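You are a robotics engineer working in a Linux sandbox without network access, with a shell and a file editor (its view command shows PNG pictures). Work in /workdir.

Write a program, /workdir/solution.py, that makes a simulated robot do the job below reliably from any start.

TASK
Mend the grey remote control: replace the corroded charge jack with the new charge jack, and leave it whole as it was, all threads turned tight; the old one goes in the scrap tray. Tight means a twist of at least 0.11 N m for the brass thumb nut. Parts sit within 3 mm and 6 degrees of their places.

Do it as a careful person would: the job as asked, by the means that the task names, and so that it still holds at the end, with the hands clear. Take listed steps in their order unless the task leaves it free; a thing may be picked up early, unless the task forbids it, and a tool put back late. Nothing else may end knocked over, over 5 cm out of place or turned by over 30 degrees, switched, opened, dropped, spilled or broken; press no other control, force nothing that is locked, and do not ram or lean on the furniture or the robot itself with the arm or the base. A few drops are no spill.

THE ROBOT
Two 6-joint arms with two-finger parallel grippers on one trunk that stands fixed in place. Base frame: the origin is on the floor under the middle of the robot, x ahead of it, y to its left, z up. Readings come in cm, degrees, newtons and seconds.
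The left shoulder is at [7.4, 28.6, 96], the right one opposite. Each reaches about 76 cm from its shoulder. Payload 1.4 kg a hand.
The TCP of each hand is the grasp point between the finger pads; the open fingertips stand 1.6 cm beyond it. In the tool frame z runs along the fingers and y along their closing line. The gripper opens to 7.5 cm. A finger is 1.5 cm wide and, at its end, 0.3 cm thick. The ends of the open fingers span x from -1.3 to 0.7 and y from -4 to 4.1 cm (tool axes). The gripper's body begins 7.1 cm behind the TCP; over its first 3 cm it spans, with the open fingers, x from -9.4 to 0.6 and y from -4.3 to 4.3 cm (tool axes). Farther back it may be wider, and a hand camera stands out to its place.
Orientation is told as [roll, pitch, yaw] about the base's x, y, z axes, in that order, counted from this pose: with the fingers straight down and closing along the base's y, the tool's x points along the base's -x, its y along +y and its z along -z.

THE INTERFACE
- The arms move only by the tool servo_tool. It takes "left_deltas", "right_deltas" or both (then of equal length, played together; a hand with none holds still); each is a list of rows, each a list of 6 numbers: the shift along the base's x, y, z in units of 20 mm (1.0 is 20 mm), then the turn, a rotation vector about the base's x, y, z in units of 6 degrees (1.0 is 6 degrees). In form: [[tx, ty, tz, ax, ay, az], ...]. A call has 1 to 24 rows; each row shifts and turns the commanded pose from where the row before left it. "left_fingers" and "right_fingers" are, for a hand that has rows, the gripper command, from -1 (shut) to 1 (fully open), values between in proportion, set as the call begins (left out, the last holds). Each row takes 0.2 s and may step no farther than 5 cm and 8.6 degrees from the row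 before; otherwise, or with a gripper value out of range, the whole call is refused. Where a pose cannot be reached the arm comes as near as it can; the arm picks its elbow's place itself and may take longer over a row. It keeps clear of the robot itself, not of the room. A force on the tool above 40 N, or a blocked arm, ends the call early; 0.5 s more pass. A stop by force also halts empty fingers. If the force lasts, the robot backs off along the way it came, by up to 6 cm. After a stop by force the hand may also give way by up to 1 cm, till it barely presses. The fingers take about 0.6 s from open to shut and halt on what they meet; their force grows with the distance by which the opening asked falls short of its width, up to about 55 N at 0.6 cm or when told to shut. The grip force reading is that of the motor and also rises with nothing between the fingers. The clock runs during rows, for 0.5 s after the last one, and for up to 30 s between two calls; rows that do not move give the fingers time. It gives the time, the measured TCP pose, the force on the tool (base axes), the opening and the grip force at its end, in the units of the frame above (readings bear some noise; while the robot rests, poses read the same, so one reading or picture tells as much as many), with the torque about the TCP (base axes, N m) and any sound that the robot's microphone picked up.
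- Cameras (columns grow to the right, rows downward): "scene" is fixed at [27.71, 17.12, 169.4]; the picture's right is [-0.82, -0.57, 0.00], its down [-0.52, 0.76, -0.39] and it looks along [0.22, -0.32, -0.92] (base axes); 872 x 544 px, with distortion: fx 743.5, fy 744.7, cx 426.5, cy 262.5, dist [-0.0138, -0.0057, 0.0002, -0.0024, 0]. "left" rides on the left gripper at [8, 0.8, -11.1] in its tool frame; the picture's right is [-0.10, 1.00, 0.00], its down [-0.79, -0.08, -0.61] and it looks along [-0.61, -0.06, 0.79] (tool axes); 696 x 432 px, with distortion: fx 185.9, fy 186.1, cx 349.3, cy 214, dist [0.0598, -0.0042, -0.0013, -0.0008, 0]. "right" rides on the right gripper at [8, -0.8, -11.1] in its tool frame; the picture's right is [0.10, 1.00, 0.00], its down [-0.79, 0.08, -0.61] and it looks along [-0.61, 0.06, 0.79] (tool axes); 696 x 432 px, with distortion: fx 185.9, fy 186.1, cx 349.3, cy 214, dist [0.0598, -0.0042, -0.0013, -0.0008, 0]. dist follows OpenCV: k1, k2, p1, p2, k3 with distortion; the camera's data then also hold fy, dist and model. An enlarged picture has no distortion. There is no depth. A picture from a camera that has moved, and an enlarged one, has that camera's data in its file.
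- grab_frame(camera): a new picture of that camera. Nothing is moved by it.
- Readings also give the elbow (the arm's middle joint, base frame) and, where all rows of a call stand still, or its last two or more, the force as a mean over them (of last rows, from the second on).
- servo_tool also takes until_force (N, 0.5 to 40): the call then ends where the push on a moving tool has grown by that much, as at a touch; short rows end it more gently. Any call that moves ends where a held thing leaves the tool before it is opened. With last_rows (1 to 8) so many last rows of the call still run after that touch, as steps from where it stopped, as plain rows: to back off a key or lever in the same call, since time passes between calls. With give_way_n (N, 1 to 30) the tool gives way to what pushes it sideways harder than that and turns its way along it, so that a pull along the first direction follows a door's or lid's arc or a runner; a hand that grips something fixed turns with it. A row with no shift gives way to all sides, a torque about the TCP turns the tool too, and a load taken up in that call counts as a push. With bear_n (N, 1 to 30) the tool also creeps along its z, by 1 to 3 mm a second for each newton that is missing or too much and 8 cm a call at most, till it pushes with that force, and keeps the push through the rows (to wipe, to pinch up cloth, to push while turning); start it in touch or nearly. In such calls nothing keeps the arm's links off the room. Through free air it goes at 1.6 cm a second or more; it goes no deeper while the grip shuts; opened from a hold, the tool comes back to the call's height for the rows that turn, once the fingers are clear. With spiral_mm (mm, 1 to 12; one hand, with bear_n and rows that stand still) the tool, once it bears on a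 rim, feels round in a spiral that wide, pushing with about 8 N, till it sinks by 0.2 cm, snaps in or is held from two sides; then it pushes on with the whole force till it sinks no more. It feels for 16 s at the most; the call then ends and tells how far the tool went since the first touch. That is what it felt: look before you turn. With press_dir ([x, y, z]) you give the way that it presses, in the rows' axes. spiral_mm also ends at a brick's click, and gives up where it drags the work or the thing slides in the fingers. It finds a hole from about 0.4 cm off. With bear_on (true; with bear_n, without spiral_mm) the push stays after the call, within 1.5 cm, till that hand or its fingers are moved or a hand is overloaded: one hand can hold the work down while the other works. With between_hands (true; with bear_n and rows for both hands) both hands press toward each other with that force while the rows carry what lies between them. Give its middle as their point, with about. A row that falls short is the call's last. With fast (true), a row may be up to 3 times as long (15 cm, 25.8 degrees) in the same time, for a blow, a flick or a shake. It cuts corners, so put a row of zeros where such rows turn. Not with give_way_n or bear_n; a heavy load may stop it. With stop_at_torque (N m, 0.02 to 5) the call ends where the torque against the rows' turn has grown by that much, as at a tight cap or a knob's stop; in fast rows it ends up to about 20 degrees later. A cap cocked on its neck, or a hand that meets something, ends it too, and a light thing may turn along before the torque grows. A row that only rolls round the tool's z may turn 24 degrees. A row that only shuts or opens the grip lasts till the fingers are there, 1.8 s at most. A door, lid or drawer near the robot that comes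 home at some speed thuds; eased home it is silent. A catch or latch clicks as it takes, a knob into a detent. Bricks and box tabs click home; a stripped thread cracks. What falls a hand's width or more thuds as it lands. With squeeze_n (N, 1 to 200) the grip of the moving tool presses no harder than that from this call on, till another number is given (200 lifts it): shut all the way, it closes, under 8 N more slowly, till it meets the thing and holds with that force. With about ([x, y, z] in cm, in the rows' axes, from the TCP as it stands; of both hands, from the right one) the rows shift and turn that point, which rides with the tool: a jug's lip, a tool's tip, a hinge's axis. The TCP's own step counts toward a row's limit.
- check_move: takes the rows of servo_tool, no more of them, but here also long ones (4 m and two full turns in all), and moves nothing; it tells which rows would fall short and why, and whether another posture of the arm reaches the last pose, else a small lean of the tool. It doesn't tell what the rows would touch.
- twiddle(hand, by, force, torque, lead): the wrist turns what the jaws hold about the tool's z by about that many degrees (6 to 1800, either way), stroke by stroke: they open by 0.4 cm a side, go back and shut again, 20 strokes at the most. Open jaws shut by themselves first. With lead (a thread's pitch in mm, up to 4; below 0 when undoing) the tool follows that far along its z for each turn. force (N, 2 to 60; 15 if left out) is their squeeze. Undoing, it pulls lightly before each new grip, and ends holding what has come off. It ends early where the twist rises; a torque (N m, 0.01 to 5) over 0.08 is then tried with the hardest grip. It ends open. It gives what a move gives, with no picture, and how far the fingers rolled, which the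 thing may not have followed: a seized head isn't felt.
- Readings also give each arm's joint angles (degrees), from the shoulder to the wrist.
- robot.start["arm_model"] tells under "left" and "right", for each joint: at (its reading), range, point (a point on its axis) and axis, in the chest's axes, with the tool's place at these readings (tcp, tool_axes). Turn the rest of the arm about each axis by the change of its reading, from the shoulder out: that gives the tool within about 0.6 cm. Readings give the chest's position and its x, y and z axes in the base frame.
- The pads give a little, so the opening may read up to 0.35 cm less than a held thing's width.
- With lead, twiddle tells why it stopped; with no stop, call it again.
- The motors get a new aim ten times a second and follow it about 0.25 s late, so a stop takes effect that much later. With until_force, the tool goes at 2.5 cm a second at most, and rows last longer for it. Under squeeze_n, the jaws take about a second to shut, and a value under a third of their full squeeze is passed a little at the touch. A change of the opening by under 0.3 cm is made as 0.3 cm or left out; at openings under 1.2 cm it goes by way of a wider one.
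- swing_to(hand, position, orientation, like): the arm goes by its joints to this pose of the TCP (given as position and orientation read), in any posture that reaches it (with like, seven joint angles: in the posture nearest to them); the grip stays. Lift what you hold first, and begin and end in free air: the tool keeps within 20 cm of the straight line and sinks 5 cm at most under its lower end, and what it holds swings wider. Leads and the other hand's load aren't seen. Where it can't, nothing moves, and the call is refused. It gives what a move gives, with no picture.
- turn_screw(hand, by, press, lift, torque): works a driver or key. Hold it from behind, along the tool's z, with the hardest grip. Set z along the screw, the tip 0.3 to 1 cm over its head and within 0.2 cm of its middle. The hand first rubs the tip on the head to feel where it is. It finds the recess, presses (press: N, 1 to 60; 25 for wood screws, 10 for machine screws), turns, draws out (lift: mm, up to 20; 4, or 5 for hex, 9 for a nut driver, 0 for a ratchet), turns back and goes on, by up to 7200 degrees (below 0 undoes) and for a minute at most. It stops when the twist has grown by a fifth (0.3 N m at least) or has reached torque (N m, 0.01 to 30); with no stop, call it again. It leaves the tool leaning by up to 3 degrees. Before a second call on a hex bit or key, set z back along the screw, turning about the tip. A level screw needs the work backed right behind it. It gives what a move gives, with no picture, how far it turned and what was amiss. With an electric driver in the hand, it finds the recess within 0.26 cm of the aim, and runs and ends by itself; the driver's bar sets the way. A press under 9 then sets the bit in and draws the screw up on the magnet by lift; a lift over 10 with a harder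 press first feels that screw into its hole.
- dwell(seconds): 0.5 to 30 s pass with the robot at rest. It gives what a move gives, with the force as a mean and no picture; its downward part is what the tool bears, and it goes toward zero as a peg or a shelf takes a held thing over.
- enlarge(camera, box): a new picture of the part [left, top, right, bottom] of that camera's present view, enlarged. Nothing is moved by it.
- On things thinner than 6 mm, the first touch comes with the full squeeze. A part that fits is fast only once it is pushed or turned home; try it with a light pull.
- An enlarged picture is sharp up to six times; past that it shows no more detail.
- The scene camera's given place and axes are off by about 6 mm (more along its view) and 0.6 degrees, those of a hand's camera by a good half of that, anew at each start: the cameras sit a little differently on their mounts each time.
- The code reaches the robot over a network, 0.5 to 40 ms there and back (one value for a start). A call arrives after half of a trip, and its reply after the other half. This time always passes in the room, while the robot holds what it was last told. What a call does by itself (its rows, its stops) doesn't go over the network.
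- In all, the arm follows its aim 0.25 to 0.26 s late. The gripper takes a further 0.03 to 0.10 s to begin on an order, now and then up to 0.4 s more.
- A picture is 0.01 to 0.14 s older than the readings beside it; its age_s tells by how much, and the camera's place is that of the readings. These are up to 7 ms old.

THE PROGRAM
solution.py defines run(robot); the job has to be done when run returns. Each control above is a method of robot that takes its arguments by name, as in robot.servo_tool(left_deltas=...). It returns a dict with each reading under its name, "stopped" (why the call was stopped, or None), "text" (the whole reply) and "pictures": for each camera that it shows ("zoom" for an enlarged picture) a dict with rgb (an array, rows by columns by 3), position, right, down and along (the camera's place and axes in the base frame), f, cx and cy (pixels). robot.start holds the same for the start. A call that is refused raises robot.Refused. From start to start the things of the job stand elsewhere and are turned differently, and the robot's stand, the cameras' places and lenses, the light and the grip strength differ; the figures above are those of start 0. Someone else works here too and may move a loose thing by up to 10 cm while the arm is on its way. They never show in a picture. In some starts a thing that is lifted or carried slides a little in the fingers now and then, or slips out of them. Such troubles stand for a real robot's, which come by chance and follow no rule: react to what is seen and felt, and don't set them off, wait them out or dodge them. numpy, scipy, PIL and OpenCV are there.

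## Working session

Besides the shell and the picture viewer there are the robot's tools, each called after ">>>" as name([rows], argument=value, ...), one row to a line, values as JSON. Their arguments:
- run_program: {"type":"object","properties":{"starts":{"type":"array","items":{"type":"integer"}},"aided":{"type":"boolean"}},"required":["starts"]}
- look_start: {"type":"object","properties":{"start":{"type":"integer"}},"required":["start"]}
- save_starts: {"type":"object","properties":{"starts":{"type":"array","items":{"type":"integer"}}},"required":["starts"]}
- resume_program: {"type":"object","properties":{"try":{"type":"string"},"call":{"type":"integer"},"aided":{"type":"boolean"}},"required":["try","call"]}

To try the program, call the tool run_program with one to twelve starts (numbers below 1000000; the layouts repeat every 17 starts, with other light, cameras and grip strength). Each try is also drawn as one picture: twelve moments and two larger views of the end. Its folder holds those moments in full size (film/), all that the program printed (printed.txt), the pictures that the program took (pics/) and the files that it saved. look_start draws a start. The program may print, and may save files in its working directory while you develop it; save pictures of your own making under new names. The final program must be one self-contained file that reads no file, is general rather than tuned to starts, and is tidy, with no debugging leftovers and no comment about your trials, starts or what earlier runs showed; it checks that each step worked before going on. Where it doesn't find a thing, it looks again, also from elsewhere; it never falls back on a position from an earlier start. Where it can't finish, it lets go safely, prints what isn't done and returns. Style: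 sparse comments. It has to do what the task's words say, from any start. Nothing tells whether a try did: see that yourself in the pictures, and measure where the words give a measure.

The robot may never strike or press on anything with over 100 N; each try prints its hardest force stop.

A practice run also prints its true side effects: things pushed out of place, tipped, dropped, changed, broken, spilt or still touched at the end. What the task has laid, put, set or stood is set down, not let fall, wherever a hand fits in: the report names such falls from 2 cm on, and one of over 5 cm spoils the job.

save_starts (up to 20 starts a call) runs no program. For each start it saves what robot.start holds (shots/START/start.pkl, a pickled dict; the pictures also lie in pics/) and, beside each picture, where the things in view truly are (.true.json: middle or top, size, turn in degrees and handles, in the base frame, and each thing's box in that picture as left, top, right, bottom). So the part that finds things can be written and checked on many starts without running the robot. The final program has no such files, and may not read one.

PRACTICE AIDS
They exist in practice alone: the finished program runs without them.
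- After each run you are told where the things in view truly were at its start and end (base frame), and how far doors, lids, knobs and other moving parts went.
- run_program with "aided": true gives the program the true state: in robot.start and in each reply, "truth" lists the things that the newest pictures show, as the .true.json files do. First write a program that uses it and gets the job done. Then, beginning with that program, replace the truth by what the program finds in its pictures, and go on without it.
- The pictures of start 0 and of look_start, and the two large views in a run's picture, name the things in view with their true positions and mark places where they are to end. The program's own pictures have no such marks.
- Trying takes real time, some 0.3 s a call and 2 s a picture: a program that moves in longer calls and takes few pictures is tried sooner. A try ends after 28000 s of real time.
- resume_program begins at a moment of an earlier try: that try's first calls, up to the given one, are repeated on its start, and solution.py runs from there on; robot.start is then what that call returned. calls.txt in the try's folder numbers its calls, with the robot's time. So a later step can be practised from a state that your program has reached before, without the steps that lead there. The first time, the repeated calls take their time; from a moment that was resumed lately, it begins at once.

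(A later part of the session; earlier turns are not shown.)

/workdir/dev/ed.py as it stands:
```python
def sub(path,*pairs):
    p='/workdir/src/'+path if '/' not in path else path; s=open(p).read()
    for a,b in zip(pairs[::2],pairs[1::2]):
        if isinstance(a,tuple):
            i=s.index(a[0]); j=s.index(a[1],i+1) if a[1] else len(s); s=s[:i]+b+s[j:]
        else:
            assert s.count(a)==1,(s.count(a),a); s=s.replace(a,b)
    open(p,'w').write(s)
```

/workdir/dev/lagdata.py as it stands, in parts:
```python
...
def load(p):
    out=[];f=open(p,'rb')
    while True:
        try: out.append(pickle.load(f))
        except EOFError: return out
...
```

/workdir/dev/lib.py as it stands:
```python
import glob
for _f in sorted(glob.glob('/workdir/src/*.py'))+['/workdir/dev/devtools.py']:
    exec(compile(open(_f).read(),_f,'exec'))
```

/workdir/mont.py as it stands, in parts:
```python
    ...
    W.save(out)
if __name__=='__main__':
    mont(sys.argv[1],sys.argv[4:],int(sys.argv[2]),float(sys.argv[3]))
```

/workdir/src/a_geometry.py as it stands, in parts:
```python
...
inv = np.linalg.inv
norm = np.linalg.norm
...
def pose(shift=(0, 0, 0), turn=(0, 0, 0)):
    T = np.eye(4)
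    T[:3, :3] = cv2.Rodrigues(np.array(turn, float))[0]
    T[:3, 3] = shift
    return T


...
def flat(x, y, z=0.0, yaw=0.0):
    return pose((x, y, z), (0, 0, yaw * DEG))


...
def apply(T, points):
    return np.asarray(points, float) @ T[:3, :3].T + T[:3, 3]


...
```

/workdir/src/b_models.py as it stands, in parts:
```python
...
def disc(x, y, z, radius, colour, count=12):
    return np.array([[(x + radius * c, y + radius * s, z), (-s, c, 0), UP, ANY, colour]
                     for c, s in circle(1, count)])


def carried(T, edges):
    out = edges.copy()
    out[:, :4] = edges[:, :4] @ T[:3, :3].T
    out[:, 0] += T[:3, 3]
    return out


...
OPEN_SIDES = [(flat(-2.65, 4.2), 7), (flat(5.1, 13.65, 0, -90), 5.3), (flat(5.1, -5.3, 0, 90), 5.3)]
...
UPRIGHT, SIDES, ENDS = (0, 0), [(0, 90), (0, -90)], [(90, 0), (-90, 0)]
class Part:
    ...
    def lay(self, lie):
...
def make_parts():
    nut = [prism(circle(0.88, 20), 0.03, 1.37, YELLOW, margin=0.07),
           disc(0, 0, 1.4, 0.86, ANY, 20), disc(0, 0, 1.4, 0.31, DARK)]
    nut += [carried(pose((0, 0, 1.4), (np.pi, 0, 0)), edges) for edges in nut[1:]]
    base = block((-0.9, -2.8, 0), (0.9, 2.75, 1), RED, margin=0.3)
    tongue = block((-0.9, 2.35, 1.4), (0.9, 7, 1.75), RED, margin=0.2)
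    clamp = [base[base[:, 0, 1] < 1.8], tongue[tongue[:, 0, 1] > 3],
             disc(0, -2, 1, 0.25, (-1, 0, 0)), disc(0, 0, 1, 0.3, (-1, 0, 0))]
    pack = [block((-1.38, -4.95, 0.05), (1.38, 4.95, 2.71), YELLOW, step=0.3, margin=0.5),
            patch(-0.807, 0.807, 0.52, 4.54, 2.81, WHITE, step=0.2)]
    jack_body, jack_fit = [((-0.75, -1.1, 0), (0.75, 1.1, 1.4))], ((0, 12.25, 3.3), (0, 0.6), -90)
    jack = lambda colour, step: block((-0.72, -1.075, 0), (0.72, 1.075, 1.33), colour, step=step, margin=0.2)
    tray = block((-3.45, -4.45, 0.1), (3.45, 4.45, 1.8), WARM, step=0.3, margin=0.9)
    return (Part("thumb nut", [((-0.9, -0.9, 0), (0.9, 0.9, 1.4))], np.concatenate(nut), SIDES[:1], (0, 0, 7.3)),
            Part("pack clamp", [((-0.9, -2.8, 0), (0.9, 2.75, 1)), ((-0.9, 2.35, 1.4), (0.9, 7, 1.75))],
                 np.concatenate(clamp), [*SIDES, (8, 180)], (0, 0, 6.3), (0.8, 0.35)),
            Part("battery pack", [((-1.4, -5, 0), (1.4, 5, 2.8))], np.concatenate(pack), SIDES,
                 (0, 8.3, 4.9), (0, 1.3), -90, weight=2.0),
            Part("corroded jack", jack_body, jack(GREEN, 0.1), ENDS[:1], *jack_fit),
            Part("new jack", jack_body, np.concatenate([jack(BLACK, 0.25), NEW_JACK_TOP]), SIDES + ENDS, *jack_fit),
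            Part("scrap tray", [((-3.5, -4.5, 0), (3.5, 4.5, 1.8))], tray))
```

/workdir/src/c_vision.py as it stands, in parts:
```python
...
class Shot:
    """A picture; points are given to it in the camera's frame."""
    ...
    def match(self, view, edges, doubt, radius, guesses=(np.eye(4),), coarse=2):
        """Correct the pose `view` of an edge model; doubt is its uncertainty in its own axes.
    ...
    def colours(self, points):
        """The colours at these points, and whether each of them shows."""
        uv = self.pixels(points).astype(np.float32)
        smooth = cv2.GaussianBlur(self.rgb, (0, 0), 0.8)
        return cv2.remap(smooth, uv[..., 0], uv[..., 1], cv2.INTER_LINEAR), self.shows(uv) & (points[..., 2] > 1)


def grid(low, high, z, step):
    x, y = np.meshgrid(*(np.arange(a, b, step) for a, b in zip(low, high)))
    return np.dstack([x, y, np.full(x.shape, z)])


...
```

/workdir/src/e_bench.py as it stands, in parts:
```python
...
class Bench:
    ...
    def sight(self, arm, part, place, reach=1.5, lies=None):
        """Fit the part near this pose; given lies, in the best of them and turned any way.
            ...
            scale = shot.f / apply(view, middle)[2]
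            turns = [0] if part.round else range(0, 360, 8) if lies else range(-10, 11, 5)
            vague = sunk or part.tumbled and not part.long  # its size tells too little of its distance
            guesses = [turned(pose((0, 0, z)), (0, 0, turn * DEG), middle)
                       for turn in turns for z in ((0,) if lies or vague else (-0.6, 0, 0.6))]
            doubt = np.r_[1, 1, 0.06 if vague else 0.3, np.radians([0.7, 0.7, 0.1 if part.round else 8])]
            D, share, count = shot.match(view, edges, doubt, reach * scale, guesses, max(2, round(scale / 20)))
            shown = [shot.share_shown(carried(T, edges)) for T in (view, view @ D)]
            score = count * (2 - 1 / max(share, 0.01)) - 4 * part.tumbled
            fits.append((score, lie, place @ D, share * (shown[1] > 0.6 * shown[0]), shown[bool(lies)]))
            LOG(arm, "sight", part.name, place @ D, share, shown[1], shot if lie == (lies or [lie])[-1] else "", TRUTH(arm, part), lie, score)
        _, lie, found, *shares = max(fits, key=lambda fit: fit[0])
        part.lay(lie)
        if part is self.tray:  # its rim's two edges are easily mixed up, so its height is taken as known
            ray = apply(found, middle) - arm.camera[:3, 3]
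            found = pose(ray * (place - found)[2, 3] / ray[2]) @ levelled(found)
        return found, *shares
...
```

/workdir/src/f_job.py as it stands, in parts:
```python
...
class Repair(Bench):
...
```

```bash
cd /workdir && grep -E "^(41[6-9]|4[2-5][0-9]) " runs/083_start701/log.txt | grep -E " sight " | cut -c1-150 | tail -32; python dev/show.py 083_start701 "n in (436,437,443,444) and tag=='sight'" 2 0.7
```

```text
416 r sight pack clamp [-1.02 -18.67 -0.39 0.02 0.01 2.14] 0.03 1.00 T(-6.17 -13.40 0.02 y9 t0) (0, 0) -141.00
435 r sight pack clamp [21.06 -22.52 0.22 -0.05 -0.02 179.95] 0.24 0.77  T(-6.17 -13.40 0.02 y9 t0) (0, 0) -61.00
435 r sight pack clamp [20.76 -25.43 0.11 0.00 0.01 -0.50] 0.19 0.61  T(-6.54 -13.46 -0.00 y9 t0) (0, 90) -52.00
435 r sight pack clamp [20.72 -21.33 0.16 0.03 -0.01 179.78] 0.21 0.72  T(-5.80 -13.35 -0.00 y9 t0) (0, -90) -57.00
435 r sight pack clamp [20.82 -23.05 0.04 -0.07 0.01 7.81] 0.31 0.75 T(-6.17 -13.44 0.01 y9 t0) (8, 180) -41.00
436 r sight pack clamp [-6.18 -13.35 -0.10 -0.01 -0.01 9.27] 0.96 0.56  T(-6.17 -13.40 0.02 y9 t0) (0, 0) 77.00
436 r sight pack clamp [-5.86 -13.08 -0.01 -0.01 -0.00 9.28] 0.26 0.91  T(-6.54 -13.46 -0.00 y9 t0) (0, 90) -59.00
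436 r sight pack clamp [-5.86 -13.08 -0.02 -0.01 -0.02 9.27] 0.42 0.49  T(-5.80 -13.35 -0.00 y9 t0) (0, -90) -16.00
436 r sight pack clamp [-6.83 -9.15 -0.10 -0.05 0.38 -170.88] 1.00 0.50 T(-6.17 -13.44 0.01 y9 t0) (8, 180) 58.00
437 r sight pack clamp [-6.18 -13.35 -0.10 -0.01 -0.00 9.29] 0.94 0.56  T(-6.17 -13.40 0.02 y9 t0) (0, 0) 73.00
437 r sight pack clamp [-6.53 -13.44 0.01 -0.01 -0.01 9.28] 0.30 0.76  T(-6.54 -13.46 -0.00 y9 t0) (0, 90) -40.00
437 r sight pack clamp [-5.86 -13.09 -0.01 -0.01 0.06 9.29] 0.42 0.51  T(-5.80 -13.35 -0.00 y9 t0) (0, -90) -16.00
437 r sight pack clamp [-6.83 -9.15 -0.10 -0.05 0.36 -170.86] 1.00 0.50 T(-6.17 -13.44 0.01 y9 t0) (8, 180) 58.00
439 r sight pack clamp [3.54 31.65 -1.35 0.07 0.02 90.82] 0.30 0.64  T(-6.17 -13.40 0.02 y9 t0) (0, 0) -39.00
439 r sight pack clamp [-1.15 33.02 -1.21 -0.02 0.02 -88.92] 0.26 0.77  T(-6.54 -13.46 -0.00 y9 t0) (0, 90) -61.00
439 r sight pack clamp [-1.78 32.88 -1.11 -0.01 -0.00 -89.02] 0.25 0.87  T(-5.80 -13.35 -0.00 y9 t0) (0, -90) -59.00
439 r sight pack clamp [-1.38 32.87 -1.25 0.04 0.00 -100.77] 0.33 0.68 T(-6.17 -13.44 0.01 y9 t0) (8, 180) -34.00
444 r sight pack clamp [-6.14 -13.35 -0.15 -0.29 -0.49 9.31] 0.81 1.00  T(-6.17 -13.40 0.02 y9 t0) (0, 0) 95.00
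444 r sight pack clamp [-6.50 -13.38 -0.15 -0.01 -0.26 9.50] 0.50 1.00  T(-6.54 -13.46 -0.00 y9 t0) (0, 90) -5.00
444 r sight pack clamp [-8.60 -9.43 0.02 0.01 -0.04 -170.45] 0.26 1.00  T(-5.80 -13.35 -0.00 y9 t0) (0, -90) -65.00
444 r sight pack clamp [-6.74 -9.14 -0.18 0.15 0.54 -171.55] 0.90 1.00 T(-6.17 -13.44 0.01 y9 t0) (8, 180) 97.00
3 [436, 437, 444]
```

View /tmp/k.png

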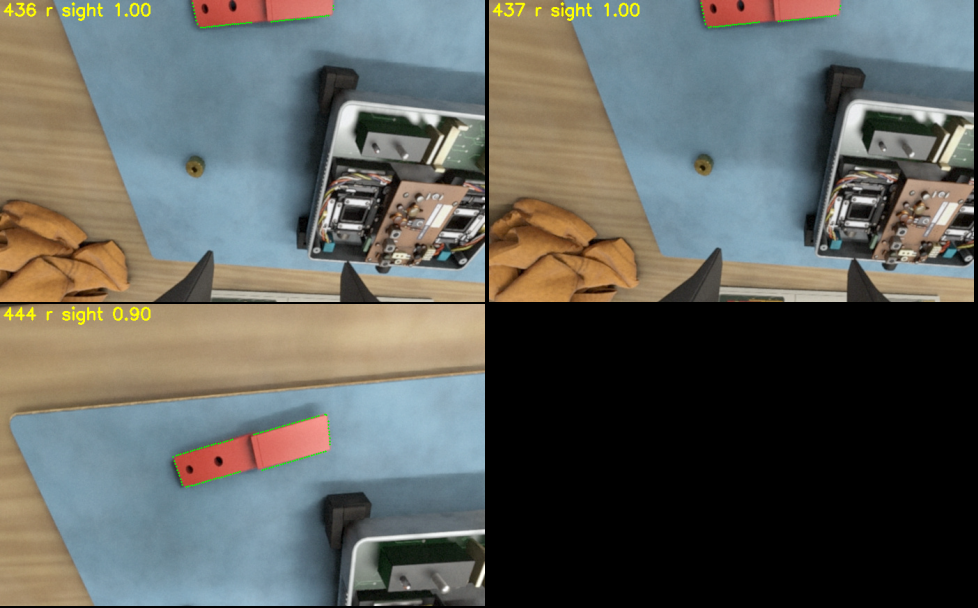

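```bash
cd /workdir && cat > dev/lies.py <<'EOF'
import glob,re,collections
for f in sorted(glob.glob('/workdir/runs/*/log.txt')):
    G=collections.OrderedDict()
    for l in open(f):
        m=re.match(r'(\d+) (\w) sight (\w+ \w+) \[(.*?)\] (\S+) (\S+) +(T\(.*?\))? ?(\(-?\d+, -?\d+\)) (\S+)',l)
        if m: G.setdefault((m[1],m[3]),[]).append(m)
    for (n,name),g in G.items():
        if len(g)<2 or not g[0][7]: continue
        g2=sorted(g,key=lambda m:-float(m[9])); b=g2[0]
        if float(b[5])<.62 or float(b[6])<.6: continue
        t=re.findall(r'-?\d+\.?\d*',g[0][7]); p=[float(x) for x in b[4].split()]
        up=int(t[4])<10
        d=((p[0]-float(t[0]))**2+(p[1]-float(t[1]))**2)**.5; dy=(p[5]-float(t[3])+180)%360-180
        if up: print(f.split('/')[3],n,name,b[8],'d%.1f dy%.0f'%(d,dy),[int(float(m[9])) for m in g],'BAD' if b[8]!='(0, 0)' or d>1 or abs(dy)>15 and 'nut' not in name else '')
EOF
python dev/lies.py > /tmp/l.txt; wc -l /tmp/l.txt; for k in "thumb nut" "pack clamp" "battery pack" "new jack" "corroded"; do echo $k $(grep -c "$k" /tmp/l.txt) $(grep "$k" /tmp/l.txt | grep -c BAD); done; grep -E "BAD|clamp" /tmp/l.txt | tail -60
```

```text
98 /tmp/l.txt
thumb nut 6 1
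pack clamp 18 2
battery pack 28 2
new jack 34 7
corroded 12 12
049_start15 614 pack clamp (0, 0) d0.2 dy-1 [85, -9, -29, 29] 
049_start18 652 pack clamp (0, 0) d0.1 dy-1 [145, 1, -1, 1] 
049_start2 464 pack clamp (8, 180) d4.2 dy179 [101, 7, -53, 105] BAD
049_start2 557 pack clamp (0, 0) d0.2 dy0 [65, -65, -13, 65] 
049_start2 622 pack clamp (0, 0) d0.1 dy1 [143, -79, -19, 49] 
049_start20 958 thumb nut (0, 90) d40.1 dy147 [-17, 10] BAD
049_start27 494 pack clamp (0, 0) d0.1 dy-0 [91, -33, -49, 91] 
049_start28 493 pack clamp (0, 0) d0.1 dy0 [126, -23, -80, 21] 
049_start5 422 new jack (0, -90) d28.9 dy55 [-54, -6, 18, -54, -4] BAD
049_start9 335 new jack (0, -90) d29.7 dy-1 [-56, -8, 18, -62, -4] BAD
049_start9 413 new jack (0, -90) d27.9 dy-1 [-52, -8, 18, -48, -4] BAD
049_start9 813 pack clamp (0, 0) d0.0 dy-0 [151, -41, -11, 99] 
061_start9 321 new jack (90, 0) d29.3 dy178 [-50, -30, -30, 6, 6] BAD
061_start9 387 new jack (90, 0) d29.3 dy178 [-44, -30, -30, 6, 6] BAD
062_start9 320 new jack (90, 0) d29.3 dy178 [-46, -30, -30, 6, 6] BAD
063_start5 308 new jack (90, 0) d30.7 dy134 [-40, 18, 18, 27, 27] BAD
064_start35 570 pack clamp (0, 0) d0.1 dy-0 [145, -9, -33, 17] 
064_start37 743 pack clamp (0, 0) d0.2 dy-0 [86, -56, -8, 65] 
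064_start39 602 pack clamp (0, 0) d0.0 dy-0 [95, -1, -48, 26] 
064_start40 509 pack clamp (0, 0) d0.2 dy0 [122, -72, 8, 17] 
064_start43 539 battery pack (0, 90) d1.1 dy0 [48, 52, 52] BAD
064_start43 701 pack clamp (0, 0) d0.1 dy-1 [94, 1, -44, 24] 
064_start46 915 pack clamp (0, 0) d0.1 dy-1 [101, 5, -47, 85] 
064_start48 857 pack clamp (0, 0) d0.1 dy-0 [103, -23, -67, 11] 
064_start49 626 pack clamp (0, 0) d0.1 dy1 [141, -65, -31, 59] 
064_start49 636 pack clamp (0, 0) d0.1 dy0 [139, -3, -21, 119] 
065_start306 461 battery pack (0, -90) d28.8 dy68 [16, 29, 30] BAD
071_start500 824 corroded jack (0, 0) d47.4 dy-73 [21, -13] BAD
071_start500 939 corroded jack (0, 0) d47.3 dy-71 [15, -12] BAD
071_start503 523 corroded jack (0, 0) d26.1 dy12 [22, -22] BAD
071_start503 598 corroded jack (0, 0) d26.4 dy12 [19, -22] BAD
071_start503 865 corroded jack (0, 0) d25.4 dy11 [13, -5] BAD
071_start505 500 corroded jack (0, 0) d37.0 dy89 [18, -10] BAD
071_start505 541 corroded jack (0, 0) d28.3 dy-92 [16, -29] BAD
071_start505 733 corroded jack (0, 0) d47.2 dy-73 [13, -25] BAD
071_start505 901 corroded jack (0, 0) d28.5 dy-92 [12, -23] BAD
071_start506 583 corroded jack (0, 0) d47.4 dy-72 [15, -21] BAD
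071_start506 840 corroded jack (0, 0) d21.3 dy0 [38, -4] BAD
071_start506 910 corroded jack (90, 0) d19.4 dy-179 [-10, 14] BAD
083_start701 444 pack clamp (8, 180) d4.3 dy179 [95, -5, -65, 97] BAD
```

```bash
cd /workdir && python - <<'EOF'
import sys; sys.path.insert(0,'dev')
from ed import sub
sub('src/b_models.py',
"""    clamp = [base[base[:, 0, 1] < 1.8], tongue[tongue[:, 0, 1] > 3],
             disc(0, -2, 1, 0.25, (-1, 0, 0)), disc(0, 0, 1, 0.3, (-1, 0, 0))]
""","""    holes = np.r_[disc(0, -2, 1, 0.25, (-1, 0, 0)), disc(0, 0, 1, 0.3, (-1, 0, 0))]
    clamp = [base[base[:, 0, 1] < 1.8], tongue[tongue[:, 0, 1] > 3], holes,
             carried(pose((0, 0, 1), (0, np.pi, 0)), holes)]
""")
sub('src/e_bench.py',"- 4 * part.tumbled","- (12 if part.long else 4) * part.tumbled")
EOF
cat src/c_vision.py | sed -n 1,120p
cat > dev/relies.py <<'EOF'
import sys,glob,re,collections; sys.path.insert(0,'/workdir/dev')
import os; os.chdir('/tmp')
from lib import *
import lib
def shots(run):
    f=open(run+'/shots.pkl','rb')
    while True:
        try: yield pickle.load(f)
        except Exception: return
class R: start=pickle.load(open('/workdir/shots/100/start.pkl','rb'))
job=Repair(R())
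class A:
    name='x'; robot=R
    def zoom(s,pts):
        d=s.d; sh=Shot(dict(rgb=cv2.imdecode(d['jpg'],1),f=d['f'],cx=d['centre'][0],cy=d['centre'][1],position=(0,0,0),right=(1,0,0),down=(0,1,0),along=(0,0,1))); sh.clear=cv2.imdecode(d['clear'],0); return sh
S=[]
lib.LOG=lambda *a: S.append(int(a[-1])); lib.TRUTH=lambda *a:''
for p in job.parts: p.pose=None
for f in sorted(glob.glob('/workdir/runs/*/log.txt')):
    G=collections.OrderedDict()
    for l in open(f):
        m=re.match(r'(\d+) (\w) sight (pack clamp|battery pack) \[(.*?)\] (\S+) (\S+) +(T\(.*?\))? ?(\(-?\d+, -?\d+\)) (\S+)',l)
        if m: G.setdefault((int(m[1]),m[3]),[]).append(m)
    G={k:g for k,g in G.items() if len(g)>1 and g[0][7] and max(float(m[5])*(float(m[6])>.6) for m in g)>.62}
    if not G or not os.path.exists(os.path.dirname(f)+'/shots.pkl'): continue
    for d in shots(os.path.dirname(f)):
        for part in job.clamp,job.pack:
            g=G.get((d['n'],part.name))
            if g and d['tag']=='sight':
                a=A(); a.d=d; a.tool=d['tool']; a.camera=d['tool']@d['mount']; b=max(g,key=lambda m:float(m[9])); p=[float(x) for x in b[4].split()]
                part.lay(eval(b[8])); mid=apply(flat(*p[:2],0,p[5]),part.box.mean(0)); part.lay(UPRIGHT); S.clear()
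                r=job.sight(a,part,flat(*mid[:2])@pose(-part.box.mean(0)*(1,1,0)),1+part.size[1]/2,part.lies)
                print(f.split('/')[3],d['n'],part.name[-5:],g[0][7].split()[-1],b[8],[int(float(m[9])) for m in g],'->',part.lie,S)
EOF
timeout 550 python dev/relies.py
```

```text
# ---------------------------------------------------------------- vision

class Shot:
    """A picture; points are given to it in the camera's frame."""

    def __init__(self, picture):
        self.rgb = np.asarray(picture["rgb"], np.float32)
        self.f = picture["f"]
        self.centre = np.array([picture["cx"], picture["cy"]])
        self.k1, self.k2 = picture.get("dist", (0, 0))[:2]
        self.given = frame(picture["position"], [picture[k] for k in ("right", "down", "along")])
        self.size = np.array(self.rgb.shape[1::-1])
        self.clear = np.ones(self.rgb.shape[:2], np.uint8)

    def pixels(self, points):
        ray = points[..., :2] / np.maximum(points[..., 2:], 0.05)
        r2 = np.minimum((ray ** 2).sum(-1, keepdims=True), 6)
        return self.f * ray * (1 + self.k1 * r2 + self.k2 * r2 ** 2) + self.centre

    def hide(self, points, hull=True, border=2):
        outline = np.clip(self.pixels(points), -9000, 9000).round().astype(np.int32)
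        outline = cv2.convexHull(outline) if hull else outline
        cv2.fillPoly(self.clear, [outline], 0)
        cv2.polylines(self.clear, [outline], True, 0, 2 * border)

    def shows(self, uv):
        inside = ((uv > 3) & (uv < self.size - 4)).all(-1)
        at = np.where(inside[..., None], uv, 0).round().astype(int)
        return inside & (self.clear[at[..., 1], at[..., 0]] > 0)

    @staticmethod
    def facing(edges):
        return ((edges[:, 2] * edges[:, 0]).sum(1) < 0) & ((edges[:, 3] * edges[:, 0]).sum(1) >= 0)

    def share_shown(self, edges):
        return self.visible(edges)[0].sum() / self.facing(edges).sum()

    def visible(self, edges):
        """The samples that should show, with their pixels and inward normals."""
        uv = self.pixels(edges[:, 0])
        keep = self.facing(edges) & self.shows(uv) & (edges[:, 0, 2] > 1)
        along = self.pixels(edges[keep, 0] + 0.01 * edges[keep, 1]) - uv[keep]
        along /= norm(along, axis=1, keepdims=True) + 1e-12
        return keep, uv[keep], along[:, ::-1] * (1, -1)

    def offsets(self, uv, normals, colours, reach):
        """Distance along each normal to the nearest strong edge of the right colour."""
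        s = np.arange(-reach - 2, reach + 2.01, 0.5)
        profile = 0
        for aside in (-1, 0, 1):
            start = uv + aside * normals[:, ::-1] * (1, -1)
            at = (start[:, None] + normals[:, None] * s[:, None]).astype(np.float32)
            profile = profile + cv2.remap(self.rgb, at[..., 0], at[..., 1], cv2.INTER_LINEAR,
                                          borderMode=cv2.BORDER_REPLICATE) / 3
        change = 2 * gaussian_filter1d(profile, 1.6, axis=1, order=1, mode="nearest")
        slope = np.where(colours.any(1)[:, None], np.einsum("nsc,nc->ns", change, colours), norm(change, axis=2) / 2)
        middle = slope[:, 1:-1]
        peak = (middle >= slope[:, :-2]) & (middle > slope[:, 2:]) & (abs(s[1:-1]) <= reach)
        score = np.where(peak, middle, 0) * np.exp(-0.5 * (s[1:-1] / reach) ** 2)
        rows, k = np.arange(len(uv)), score.argmax(1) + 1
        a, b, c = slope[rows, k - 1], slope[rows, k], slope[rows, k + 1]
        found = score.max(1) > 2.5
        return np.where(found, s[k] + 0.25 * (a - c) / np.minimum(a - 2 * b + c, -1e-6), 0), found

    def best_shifts(self, guesses, radius, coarse):
        """For each set of edge samples: how well it matches at best, and that shift in pixels."""
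        small = cv2.GaussianBlur(np.sqrt(self.rgb + 10), (0, 0), 0.9 * coarse)[::coarse, ::coarse]
        r = int(np.ceil(radius / coarse))
        slopes = np.pad(np.array(np.gradient(small, axis=(1, 0))), ((0, 0), (r, r + 1), (r, r + 1), (0, 0)))
        fields = {}
        for edges in guesses:
            keep, uv, normals = self.visible(edges)
            total = np.zeros((2 * r + 1, 2 * r + 1), np.float32)
            for (u, v), n, colour in zip((uv / coarse).round().astype(int), normals.astype(np.float32),
                                         map(tuple, edges[keep, 4])):
                if colour not in fields:
                    field = slopes @ np.float32(colour if any(colour) else LIGHT)
                    fields[colour] = field / (norm(field, axis=0) + 0.25)
                window = fields[colour][:, v:v + 2 * r + 1, u:u + 2 * r + 1]
                total += np.maximum(n[0] * window[0] + n[1] * window[1], 0 if any(colour) else -0.8) ** 2
            place = np.unravel_index(total.argmax(), total.shape)
            yield total.max() / (len(uv) + 10), (np.array(place[::-1]) - r) * float(coarse)

    def fit(self, view, edges, doubt, shift, coarse):
        """Pull an edge model with the pose `view` onto the picture, starting `shift` pixels aside."""
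        D, matched = np.eye(4), None
        for reach in [0, *(coarse * np.array([4, 3, 3, 2.5, 2, 1.5, 1, 1, 0.75]))]:
            T = view @ D
            seen = carried(T, edges)
            keep, uv, normals = self.visible(seen)
            if keep.sum() < 8:
                return D, 0.0, 0
            if reach:
                offset, found = self.offsets(uv, normals, seen[keep, 4], reach)
                weight = found / (1 + (offset / max(0.3 * coarse, reach / 3)) ** 2) ** 2
                matched = found & (abs(offset) < coarse / 2)
            else:
                offset, weight = normals @ shift, np.ones(len(uv))
            points = seen[keep, 0]
            pull = np.c_[normals, -(normals * points[:, :2]).sum(1) / points[:, 2]]
            pull = (pull * self.f / points[:, 2:]) @ T[:3, :3]
            J = np.c_[pull, np.cross(edges[keep, 0], pull)]
            weight = weight * (2 / coarse) ** 2
            step = np.linalg.solve(J.T @ (J * weight[:, None]) + np.diag(doubt ** -2.0),
                                   J.T @ (weight * offset) - gap(np.eye(4), D) / doubt ** 2)
            D = D @ pose(step[:3], step[3:])
        return D, matched.mean(), matched.sum()

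    def match(self, view, edges, doubt, radius, guesses=(np.eye(4),), coarse=2):
        """Correct the pose `view` of an edge model; doubt is its uncertainty in its own axes.

        Gives the correction, the share of the visible samples that match, and their number.
        """
        thinned = edges[::1 + self.visible(carried(view, edges))[0].sum() // 200]
        starts = zip(self.best_shifts([carried(view @ g, thinned) for g in guesses], radius, coarse), guesses)
        fits = []
        for (_, shift), guess in sorted(starts, key=lambda start: -start[0][0])[:4]:
            D, share, count = self.fit(view @ guess, edges, doubt, shift, coarse)
            fits.append((guess @ D, share, count))
        return max(fits, key=lambda found: found[1] * found[2] / (found[2] + 10))
048_start21 370  pack t90) (0, 90) [-6, 36, 36] -> (0, 90) [1, 30, 30]
048_start21 405  pack t0) (0, 0) [78, 8, 24] -> (0, 0) [75, -3, 12]
049_start15 520  pack t0) (0, 0) [96, -8, 72] -> (0, 0) [78, -3, 58]
049_start15 588 clamp t90) (0, 90) [-19, 123, -9, -11] -> (0, 90) [-21, 93, -22, -40]
049_start15 614 clamp t0) (0, 0) [85, -9, -29, 29] -> (0, 0) [85, -16, -59, 15]
049_start18 397  pack t90) (0, 90) [10, 58, 58] -> (0, 90) [6, 46, 46]
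049_start18 423  pack t0) (0, 0) [97, 58, 58] -> (0, 0) [98, 50, 50]
049_start18 528 clamp t171) (8, 180) [24, 40, 17, 70] -> (8, 180) [23, 12, -12, 86]
049_start18 595 clamp t90) (0, 90) [-67, 141, 1, -11] -> (0, 90) [-69, 133, 10, -44]
049_start18 652 clamp t0) (0, 0) [145, 1, -1, 1] -> (0, 0) [143, -12, -94, -2]
049_start2 404  pack t0) (0, 0) [98, 74, 30] -> (0, 0) [83, 44, 22]
049_start2 464 clamp t0) (8, 180) [101, 7, -53, 105] -> (0, 0) [101, -26, -77, 70]
049_start2 519 clamp t90) (0, 90) [33, 135, 1, -3] -> (0, 90) [33, 129, 4, -20]
049_start2 557 clamp t0) (0, 0) [65, -65, -13, 65] -> (0, 0) [69, -90, -52, 34]
049_start2 592 clamp t90) (0, 90) [-6, 49, 47, -18] -> (0, 90) [-29, 53, 39, -50]
049_start2 622 clamp t0) (0, 0) [143, -79, -19, 49] -> (0, 0) [145, -99, -26, -8]
049_start20 351  pack t90) (0, 90) [28, 50, 50] -> (0, 90) [29, 41, 41]
049_start20 392  pack t180) (0, 90) [19, 50, 50] -> (0, 90) [15, 42, 42]
049_start20 427  pack t90) (0, -90) [38, 52, 82] -> (0, -90) [32, 44, 46]
049_start20 456  pack t180) (0, -90) [-26, 58, 64] -> (0, 90) [5, 50, 27]
049_start20 490  pack t90) (0, 90) [10, 22, 18] -> (0, 90) [-9, 12, 10]
049_start20 520  pack t0) (0, 0) [66, 29, 29] -> (0, 0) [66, 21, 21]
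049_start20 608 clamp t171) (8, 180) [11, -18, -39, 95] -> (8, 180) [10, -49, -43, 77]
049_start27 402  pack t0) (0, 0) [89, 35, 45] -> (0, 0) [83, 31, 27]
049_start27 468 clamp t90) (0, 90) [-25, 123, 9, -13] -> (0, 90) [-27, 115, 0, -19]
049_start27 494 clamp t0) (0, 0) [91, -33, -49, 91] -> (0, 0) [87, -39, -77, 56]
049_start28 398  pack t0) (0, 0) [110, 64, 60] -> (0, 0) [107, 50, 56]
049_start28 463 clamp t90) (0, -90) [-25, 1, 113, -5] -> (0, -90) [-24, -12, 109, -37]
049_start28 493 clamp t0) (0, 0) [126, -23, -80, 21] -> (0, 0) [122, -28, -107, 34]
049_start5 464  pack t90) (0, -90) [24, 60, 104] -> (0, -90) [17, 31, 92]
049_start5 500  pack t0) (0, 0) [114, 52, 36] -> (0, 0) [112, 44, 46]
049_start5 521  pack t0) (0, 0) [58, 44, 44] -> (0, 0) [74, 36, 36]
049_start5 587 clamp t90) (0, 90) [-29, 119, -1, -9] -> (0, 90) [-24, 102, -8, -24]
049_start9 783 clamp t90) (0, 90) [-71, 123, -3, -17] -> (0, 90) [-69, 101, -10, -53]
049_start9 813 clamp t0) (0, 0) [151, -41, -11, 99] -> (0, 0) [149, -44, -19, 81]
064_start35 409  pack t0) (0, 0) [62, 18, 18] -> (0, 0) [68, 12, 10]
064_start35 485 clamp t90) (0, -90) [-29, -1, 101, -3] -> (0, -90) [-28, -7, 93, -34]
064_start35 570 clamp t0) (0, 0) [145, -9, -33, 17] -> (0, 0) [147, -26, -67, 0]
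064_start37 518  pack t90) (0, -90) [6, 46, 66] -> (0, 90) [1, 41, 40]
064_start37 570  pack t0) (0, 0) [73, 32, 30] -> (0, 0) [75, 22, 22]
064_start37 658 clamp t171) (8, 180) [5, -6, -7, 67] -> (8, 180) [5, -39, -20, 81]
064_start37 687 clamp t171) (8, 180) [47, -19, -51, 123] -> (8, 180) [51, -47, -59, 135]
064_start37 715 clamp t90) (0, 90) [-26, 68, 62, 6] -> (0, 90) [13, 60, 54, -26]
064_start37 743 clamp t0) (0, 0) [86, -56, -8, 65] -> (0, 0) [84, -41, -28, 53]
064_start39 438  pack t90) (0, -90) [22, 68, 114] -> (0, -90) [19, 56, 101]
064_start39 467  pack t0) (0, 0) [107, 56, 56] -> (0, 0) [105, 46, 46]
064_start39 487  pack t0) (0, 0) [108, 51, 51] -> (0, 0) [108, 39, 39]
064_start39 575 clamp t90) (0, 90) [-25, 121, 3, -7] -> (0, 90) [-23, 109, -2, -29]
064_start39 602 clamp t0) (0, 0) [95, -1, -48, 26] -> (0, 0) [97, -11, -56, 2]
064_start40 350  pack t0) (0, 0) [94, 6, 62] -> (0, 0) [80, 10, 40]
064_start40 407 clamp t171) (8, 180) [9, -48, -27, 93] -> (8, 180) [9, -99, -35, 93]
064_start40 479 clamp t90) (0, 90) [-27, 135, 1, -15] -> (0, 90) [-23, 122, 3, -47]
064_start40 509 clamp t0) (0, 0) [122, -72, 8, 17] -> (0, 0) [122, -28, -17, 8]
064_start43 439  pack t0) (0, 0) [100, 46, 58] -> (0, 0) [121, 40, 50]
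064_start43 462  pack t180) (0, 90) [13, 42, 42] -> (0, 90) [12, 36, 36]
064_start43 507  pack t90) (0, 90) [26, 74, 74] -> (0, 90) [27, 66, 66]
064_start43 539  pack t0) (0, 90) [48, 52, 52] -> (0, -90) [14, 46, 47]
064_start43 611  pack t0) (0, 0) [118, 64, 64] -> (0, 0) [118, 54, 54]
064_start43 672 clamp t90) (0, 90) [-31, 119, 9, -65] -> (0, 90) [-27, 121, 0, -61]
064_start43 701 clamp t0) (0, 0) [94, 1, -44, 24] -> (0, 0) [98, -25, -57, 1]
064_start46 795  pack t90) (0, 90) [32, 68, 68] -> (0, -90) [35, 57, 60]
064_start46 824  pack t0) (0, 0) [110, 64, 64] -> (0, 0) [107, 56, 56]
064_start46 851  pack t0) (0, 0) [106, 64, 64] -> (0, 0) [107, 54, 54]
064_start46 915 clamp t0) (0, 0) [101, 5, -47, 85] -> (0, 0) [97, -26, -66, 53]
064_start48 561  pack t90) (0, 90) [28, 52, 52] -> (0, -90) [32, 42, 44]
064_start48 589  pack t180) (0, -90) [-23, 30, 48] -> (0, -90) [-27, 12, 26]
064_start48 618  pack t90) (0, 90) [-15, 64, 64] -> (0, 90) [-29, 54, 54]
064_start48 647  pack t180) (0, -90) [-26, 24, 26] -> (0, 90) [-29, 26, 26]
064_start48 676  pack t90) (0, -90) [-30, 16, 32] -> (0, -90) [-22, 18, 34]
064_start48 704  pack t180) (0, 90) [8, 58, 56] -> (0, 90) [-36, 47, 47]
064_start48 739  pack t90) (0, 90) [-16, 24, 24] -> (0, 90) [-11, 18, 18]
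064_start48 767  pack t0) (0, 0) [62, 32, 0] -> (0, 0) [60, -10, -2]
064_start48 827 clamp t90) (0, -90) [-33, 0, 66, -11] -> (0, -90) [-30, -6, 56, -43]
064_start48 857 clamp t0) (0, 0) [103, -23, -67, 11] -> (0, 0) [102, -32, -89, 37]
064_start49 417  pack t0) (0, 0) [82, 6, 58] -> (0, 0) [80, 10, 38]
064_start49 483 clamp t171) (8, 180) [7, -42, -5, 95] -> (8, 180) [5, -106, -37, 83]
064_start49 513 clamp t171) (8, 180) [57, -37, -93, 69] -> (8, 180) [51, -49, -87, 77]
064_start49 543 clamp t171) (8, 180) [47, -43, -13, 89] -> (8, 180) [43, -49, -56, 89]
064_start49 572 clamp t171) (8, 180) [91, -24, 3, 123] -> (8, 180) [93, -40, -8, 131]
064_start49 599 clamp t90) (0, 90) [-12, 121, 53, -1] -> (0, 90) [-10, 115, 44, -32]
064_start49 626 clamp t0) (0, 0) [141, -65, -31, 59] -> (0, 0) [139, -83, -57, 31]
064_start49 636 clamp t0) (0, 0) [139, -3, -21, 119] -> (0, 0) [139, -12, -33, 87]
065_start306 353  pack t0) (0, 0) [110, 62, 62] -> (0, 0) [106, 50, 50]
065_start306 383  pack t0) (0, 0) [112, 70, 70] -> (0, 0) [106, 57, 57]
065_start306 403  pack t0) (0, 0) [110, 64, 64] -> (0, 0) [106, 54, 54]
065_start306 428  pack t0) (0, 0) [112, 72, 72] -> (0, 0) [106, 60, 60]
065_start306 461  pack t0) (0, -90) [16, 29, 30] -> (0, -90) [35, 45, 56]
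071_start507 392  pack t0) (0, 0) [124, 12, 40] -> (0, 0) [124, 40, 14]
083_start701 444 clamp t0) (8, 180) [95, -5, -65, 97] -> (0, 0) [87, -39, -85, 64]
083_start710 203  pack t0) (0, 0) [120, 30, 24] -> (0, 0) [118, 21, 26]
```

```bash
cd /workdir && python dev/show.py 064_start43,065_start306 "n in (539,461) and tag=='sight'" 2 0.7; grep -E "^(539|54[0-9]) . sight" runs/064_start43/log.txt | head -8 | cut -c1-140;  grep -E "^(46[0-9]) . sight" runs/065_start306/log.txt | head -8 | cut -c1-140
```

```text
2 [539, 461]
539 l sight battery pack [11.65 20.00 -0.10 0.20 -0.04 83.26] 0.68 1.00  T(11.50 20.07 -0.00 y83 t0) (0, 0) 48.00
539 l sight battery pack [12.58 20.27 -1.21 0.37 -1.81 83.28] 0.86 1.00  T(11.50 20.07 -0.00 y83 t0) (0, 90) 52.00
539 l sight battery pack [12.58 20.28 -1.22 -0.27 1.83 -96.79] 0.86 1.00 T(11.50 20.07 -0.00 y83 t0) (0, -90) 52.00
543 l sight battery pack [12.36 20.05 0.39 0.44 -2.08 83.08] 0.76 1.00 T(11.50 20.07 -0.00 y83 t0) (0, 90) 36.00
546 l sight battery pack [11.80 20.06 0.38 0.35 -1.97 83.11] 0.79 1.00 T(11.50 20.07 -0.00 y83 t0) (0, 90) 42.00
549 l sight battery pack [11.50 20.14 0.23 0.25 -2.23 83.18] 0.82 1.00 T(11.50 20.07 -0.00 y83 t0) (0, 90) 46.00
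461 l sight battery pack [26.08 12.38 1.05 1.70 0.64 -84.60] 0.56 1.00  T(1.10 23.47 -0.00 y31 t0) (0, 0) 16.00
461 l sight battery pack [27.97 13.00 1.17 -0.18 -0.18 98.29] 0.63 0.95  T(1.10 23.47 -0.00 y31 t0) (0, 90) 29.00
461 l sight battery pack [27.89 12.91 1.11 -0.07 -1.09 98.70] 0.74 0.92 T(1.10 23.47 -0.00 y31 t0) (0, -90) 30.00
```

View /tmp/k.png

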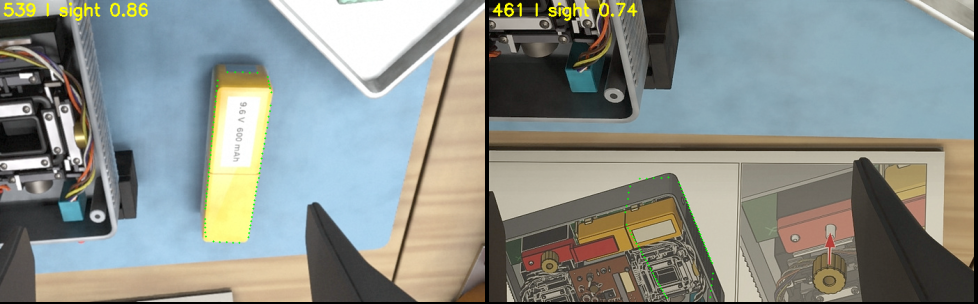

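```bash
cd /workdir && cat > dev/peeks.py <<'EOF'
import sys,glob,re; sys.path.insert(0,'/workdir/dev')
import os; os.chdir('/tmp')
from lib import *
def shots(run):
    f=open(run+'/shots.pkl','rb')
    while True:
        try: yield pickle.load(f)
        except Exception: return
def toshot(d):
    sh=Shot(dict(rgb=cv2.imdecode(d['jpg'],1),f=d['f'],cx=d['centre'][0],cy=d['centre'][1],position=(0,0,0),right=(1,0,0),down=(0,1,0),along=(0,0,1))); sh.clear=cv2.imdecode(d['clear'],0); return sh
def load():
    out=[]
    for f in sorted(glob.glob('/workdir/runs/08[2-9]*/log.txt')+glob.glob('/workdir/runs/09*/log.txt')):
        P={}
        for l in open(f):
            m=re.match(r'(\d+) (\w) peek \[(.*?)\] ?(?:T\((.*?)\))?',l)
            if m: v=[float(x) for x in m[3].split()]; P[int(m[1])]=(min(OPEN_SIDES,key=lambda s:norm(s[0][:2,3]-v[:2])),[float(x) for x in re.findall(r'-?\d+\.?\d*',m[4])] if m[4] else None)
        if P:
            for d in shots(os.path.dirname(f)):
                if d['tag']=='peek' and d['n'] in P: d['last']=None; out.append((f.split('/')[3],d,*P[d['n']]))
    return out
if __name__=='__main__':
    D=load(); pickle.dump(D,open('/workdir/dev/peeks.pkl','wb')); ims=[]
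    for run,d,(side,half),t in D:
        places=apply(side,grid((-2,-half),(3.5,half),0.6,0.06)); rgb,shown=toshot(d).colours(apply(inv(d['tool']@d['mount']),places))
        im=(255*(rgb/255)**.5*(.35+.65*shown[...,None])).astype(np.uint8)[...,::-1]
        if im.shape[0]>im.shape[1]: im=im.transpose(1,0,2)
        im=np.pad(im,((14,2),(0,240-im.shape[1]),(0,0))).copy()
        loc=apply(inv(side),t[:3]) if t else (9,9)
        cv2.putText(im,'%s %d %s'%(run[-3:],d['n'],'J %.1f %.1f'%tuple(loc[:2]) if abs(loc[1])<half+1 and -3<loc[0]<4 else ''),(2,11),0,.4,(0,255,255),1); ims.append(im)
    while len(ims)%5: ims.append(ims[0]*0)
    cv2.imwrite('/tmp/k.png',np.vstack([np.hstack(ims[i:i+5]) for i in range(0,len(ims),5)])); print(len(D))
EOF
python dev/peeks.py; sed -n 120,170p src/c_vision.py
```

```text
46
        return max(fits, key=lambda found: found[1] * found[2] / (found[2] + 10))

    def colours(self, points):
        """The colours at these points, and whether each of them shows."""
        uv = self.pixels(points).astype(np.float32)
        smooth = cv2.GaussianBlur(self.rgb, (0, 0), 0.8)
        return cv2.remap(smooth, uv[..., 0], uv[..., 1], cv2.INTER_LINEAR), self.shows(uv) & (points[..., 2] > 1)


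def grid(low, high, z, step):
    x, y = np.meshgrid(*(np.arange(a, b, step) for a, b in zip(low, high)))
    return np.dstack([x, y, np.full(x.shape, z)])


def blobs(mask, places, thin=3):
    """The places of each connected patch of a mask."""
    mask = cv2.morphologyEx(mask.astype(np.uint8), cv2.MORPH_OPEN, np.ones((thin, thin), np.uint8))
    count, labels = cv2.connectedComponents(mask)
    return [places[labels == label] for label in range(1, count)]


def tints(rgb):
    """How much redder than green, and how much greener than blue, whatever the brightness."""
    logs = np.log(rgb + 8)
    return logs[..., 0] - logs[..., 1], logs[..., 1] - logs[..., 2]


def spot_remote(shot, height):
    """The work frame that best explains a red clamp, a yellow pack and a dark case on the blue mat."""
    step, half = 0.35, 17.5
    places = grid((5, -55), (85, 55), height + 7, step)
    rgb, shown = shot.colours(apply(inv(shot.given), places))
    (redder, greener), light = tints(rgb), rgb.max(-1) / np.percentile(shot.rgb.max(-1), 80)
    signs = [(redder > 0.3) & (greener < 0.45 * redder) & (light > 0.3),
             (greener > 0.5) & (redder < 0.45 * greener) & (light > 0.3),
             (redder + greener < -0.15) & (light > 0.25), light < 0.5]
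    middle, best = pose((5.1, 4.2, 0)), (-np.inf, None)
    for yaw in range(-180, 180, 4):
        local = apply(middle @ flat(0, 0, 0, -yaw), grid((-half, -half), (half, half), 0, step))
        within = lambda x, y, dx, dy: (abs(local[..., :2] - (x, y)) < (dx, dy)).all(-1) * np.float32(1)
        areas = (within(0, 2.1, 0.9, 4.9), within(0, 8.3, 1.4, 5),
                 within(5.1, 4.2, 12, 14) - within(5.1, 4.2, 8.5, 10.5), within(7.2, 4.2, 5.2, 9))
        score = np.prod([cv2.matchTemplate(np.float32(np.where(shown, sign, 0.1)), area / area.sum(), cv2.TM_CCORR)
                         + 0.02 for sign, area in zip(signs, areas)], axis=0)
        v, u = np.unravel_index(score.argmax(), score.shape)
        if score.max() ** 0.25 > best[0]:
            best = (score.max() ** 0.25, flat(*(places[v, u, :2] + half), height, yaw) @ inv(middle))
    return best
```

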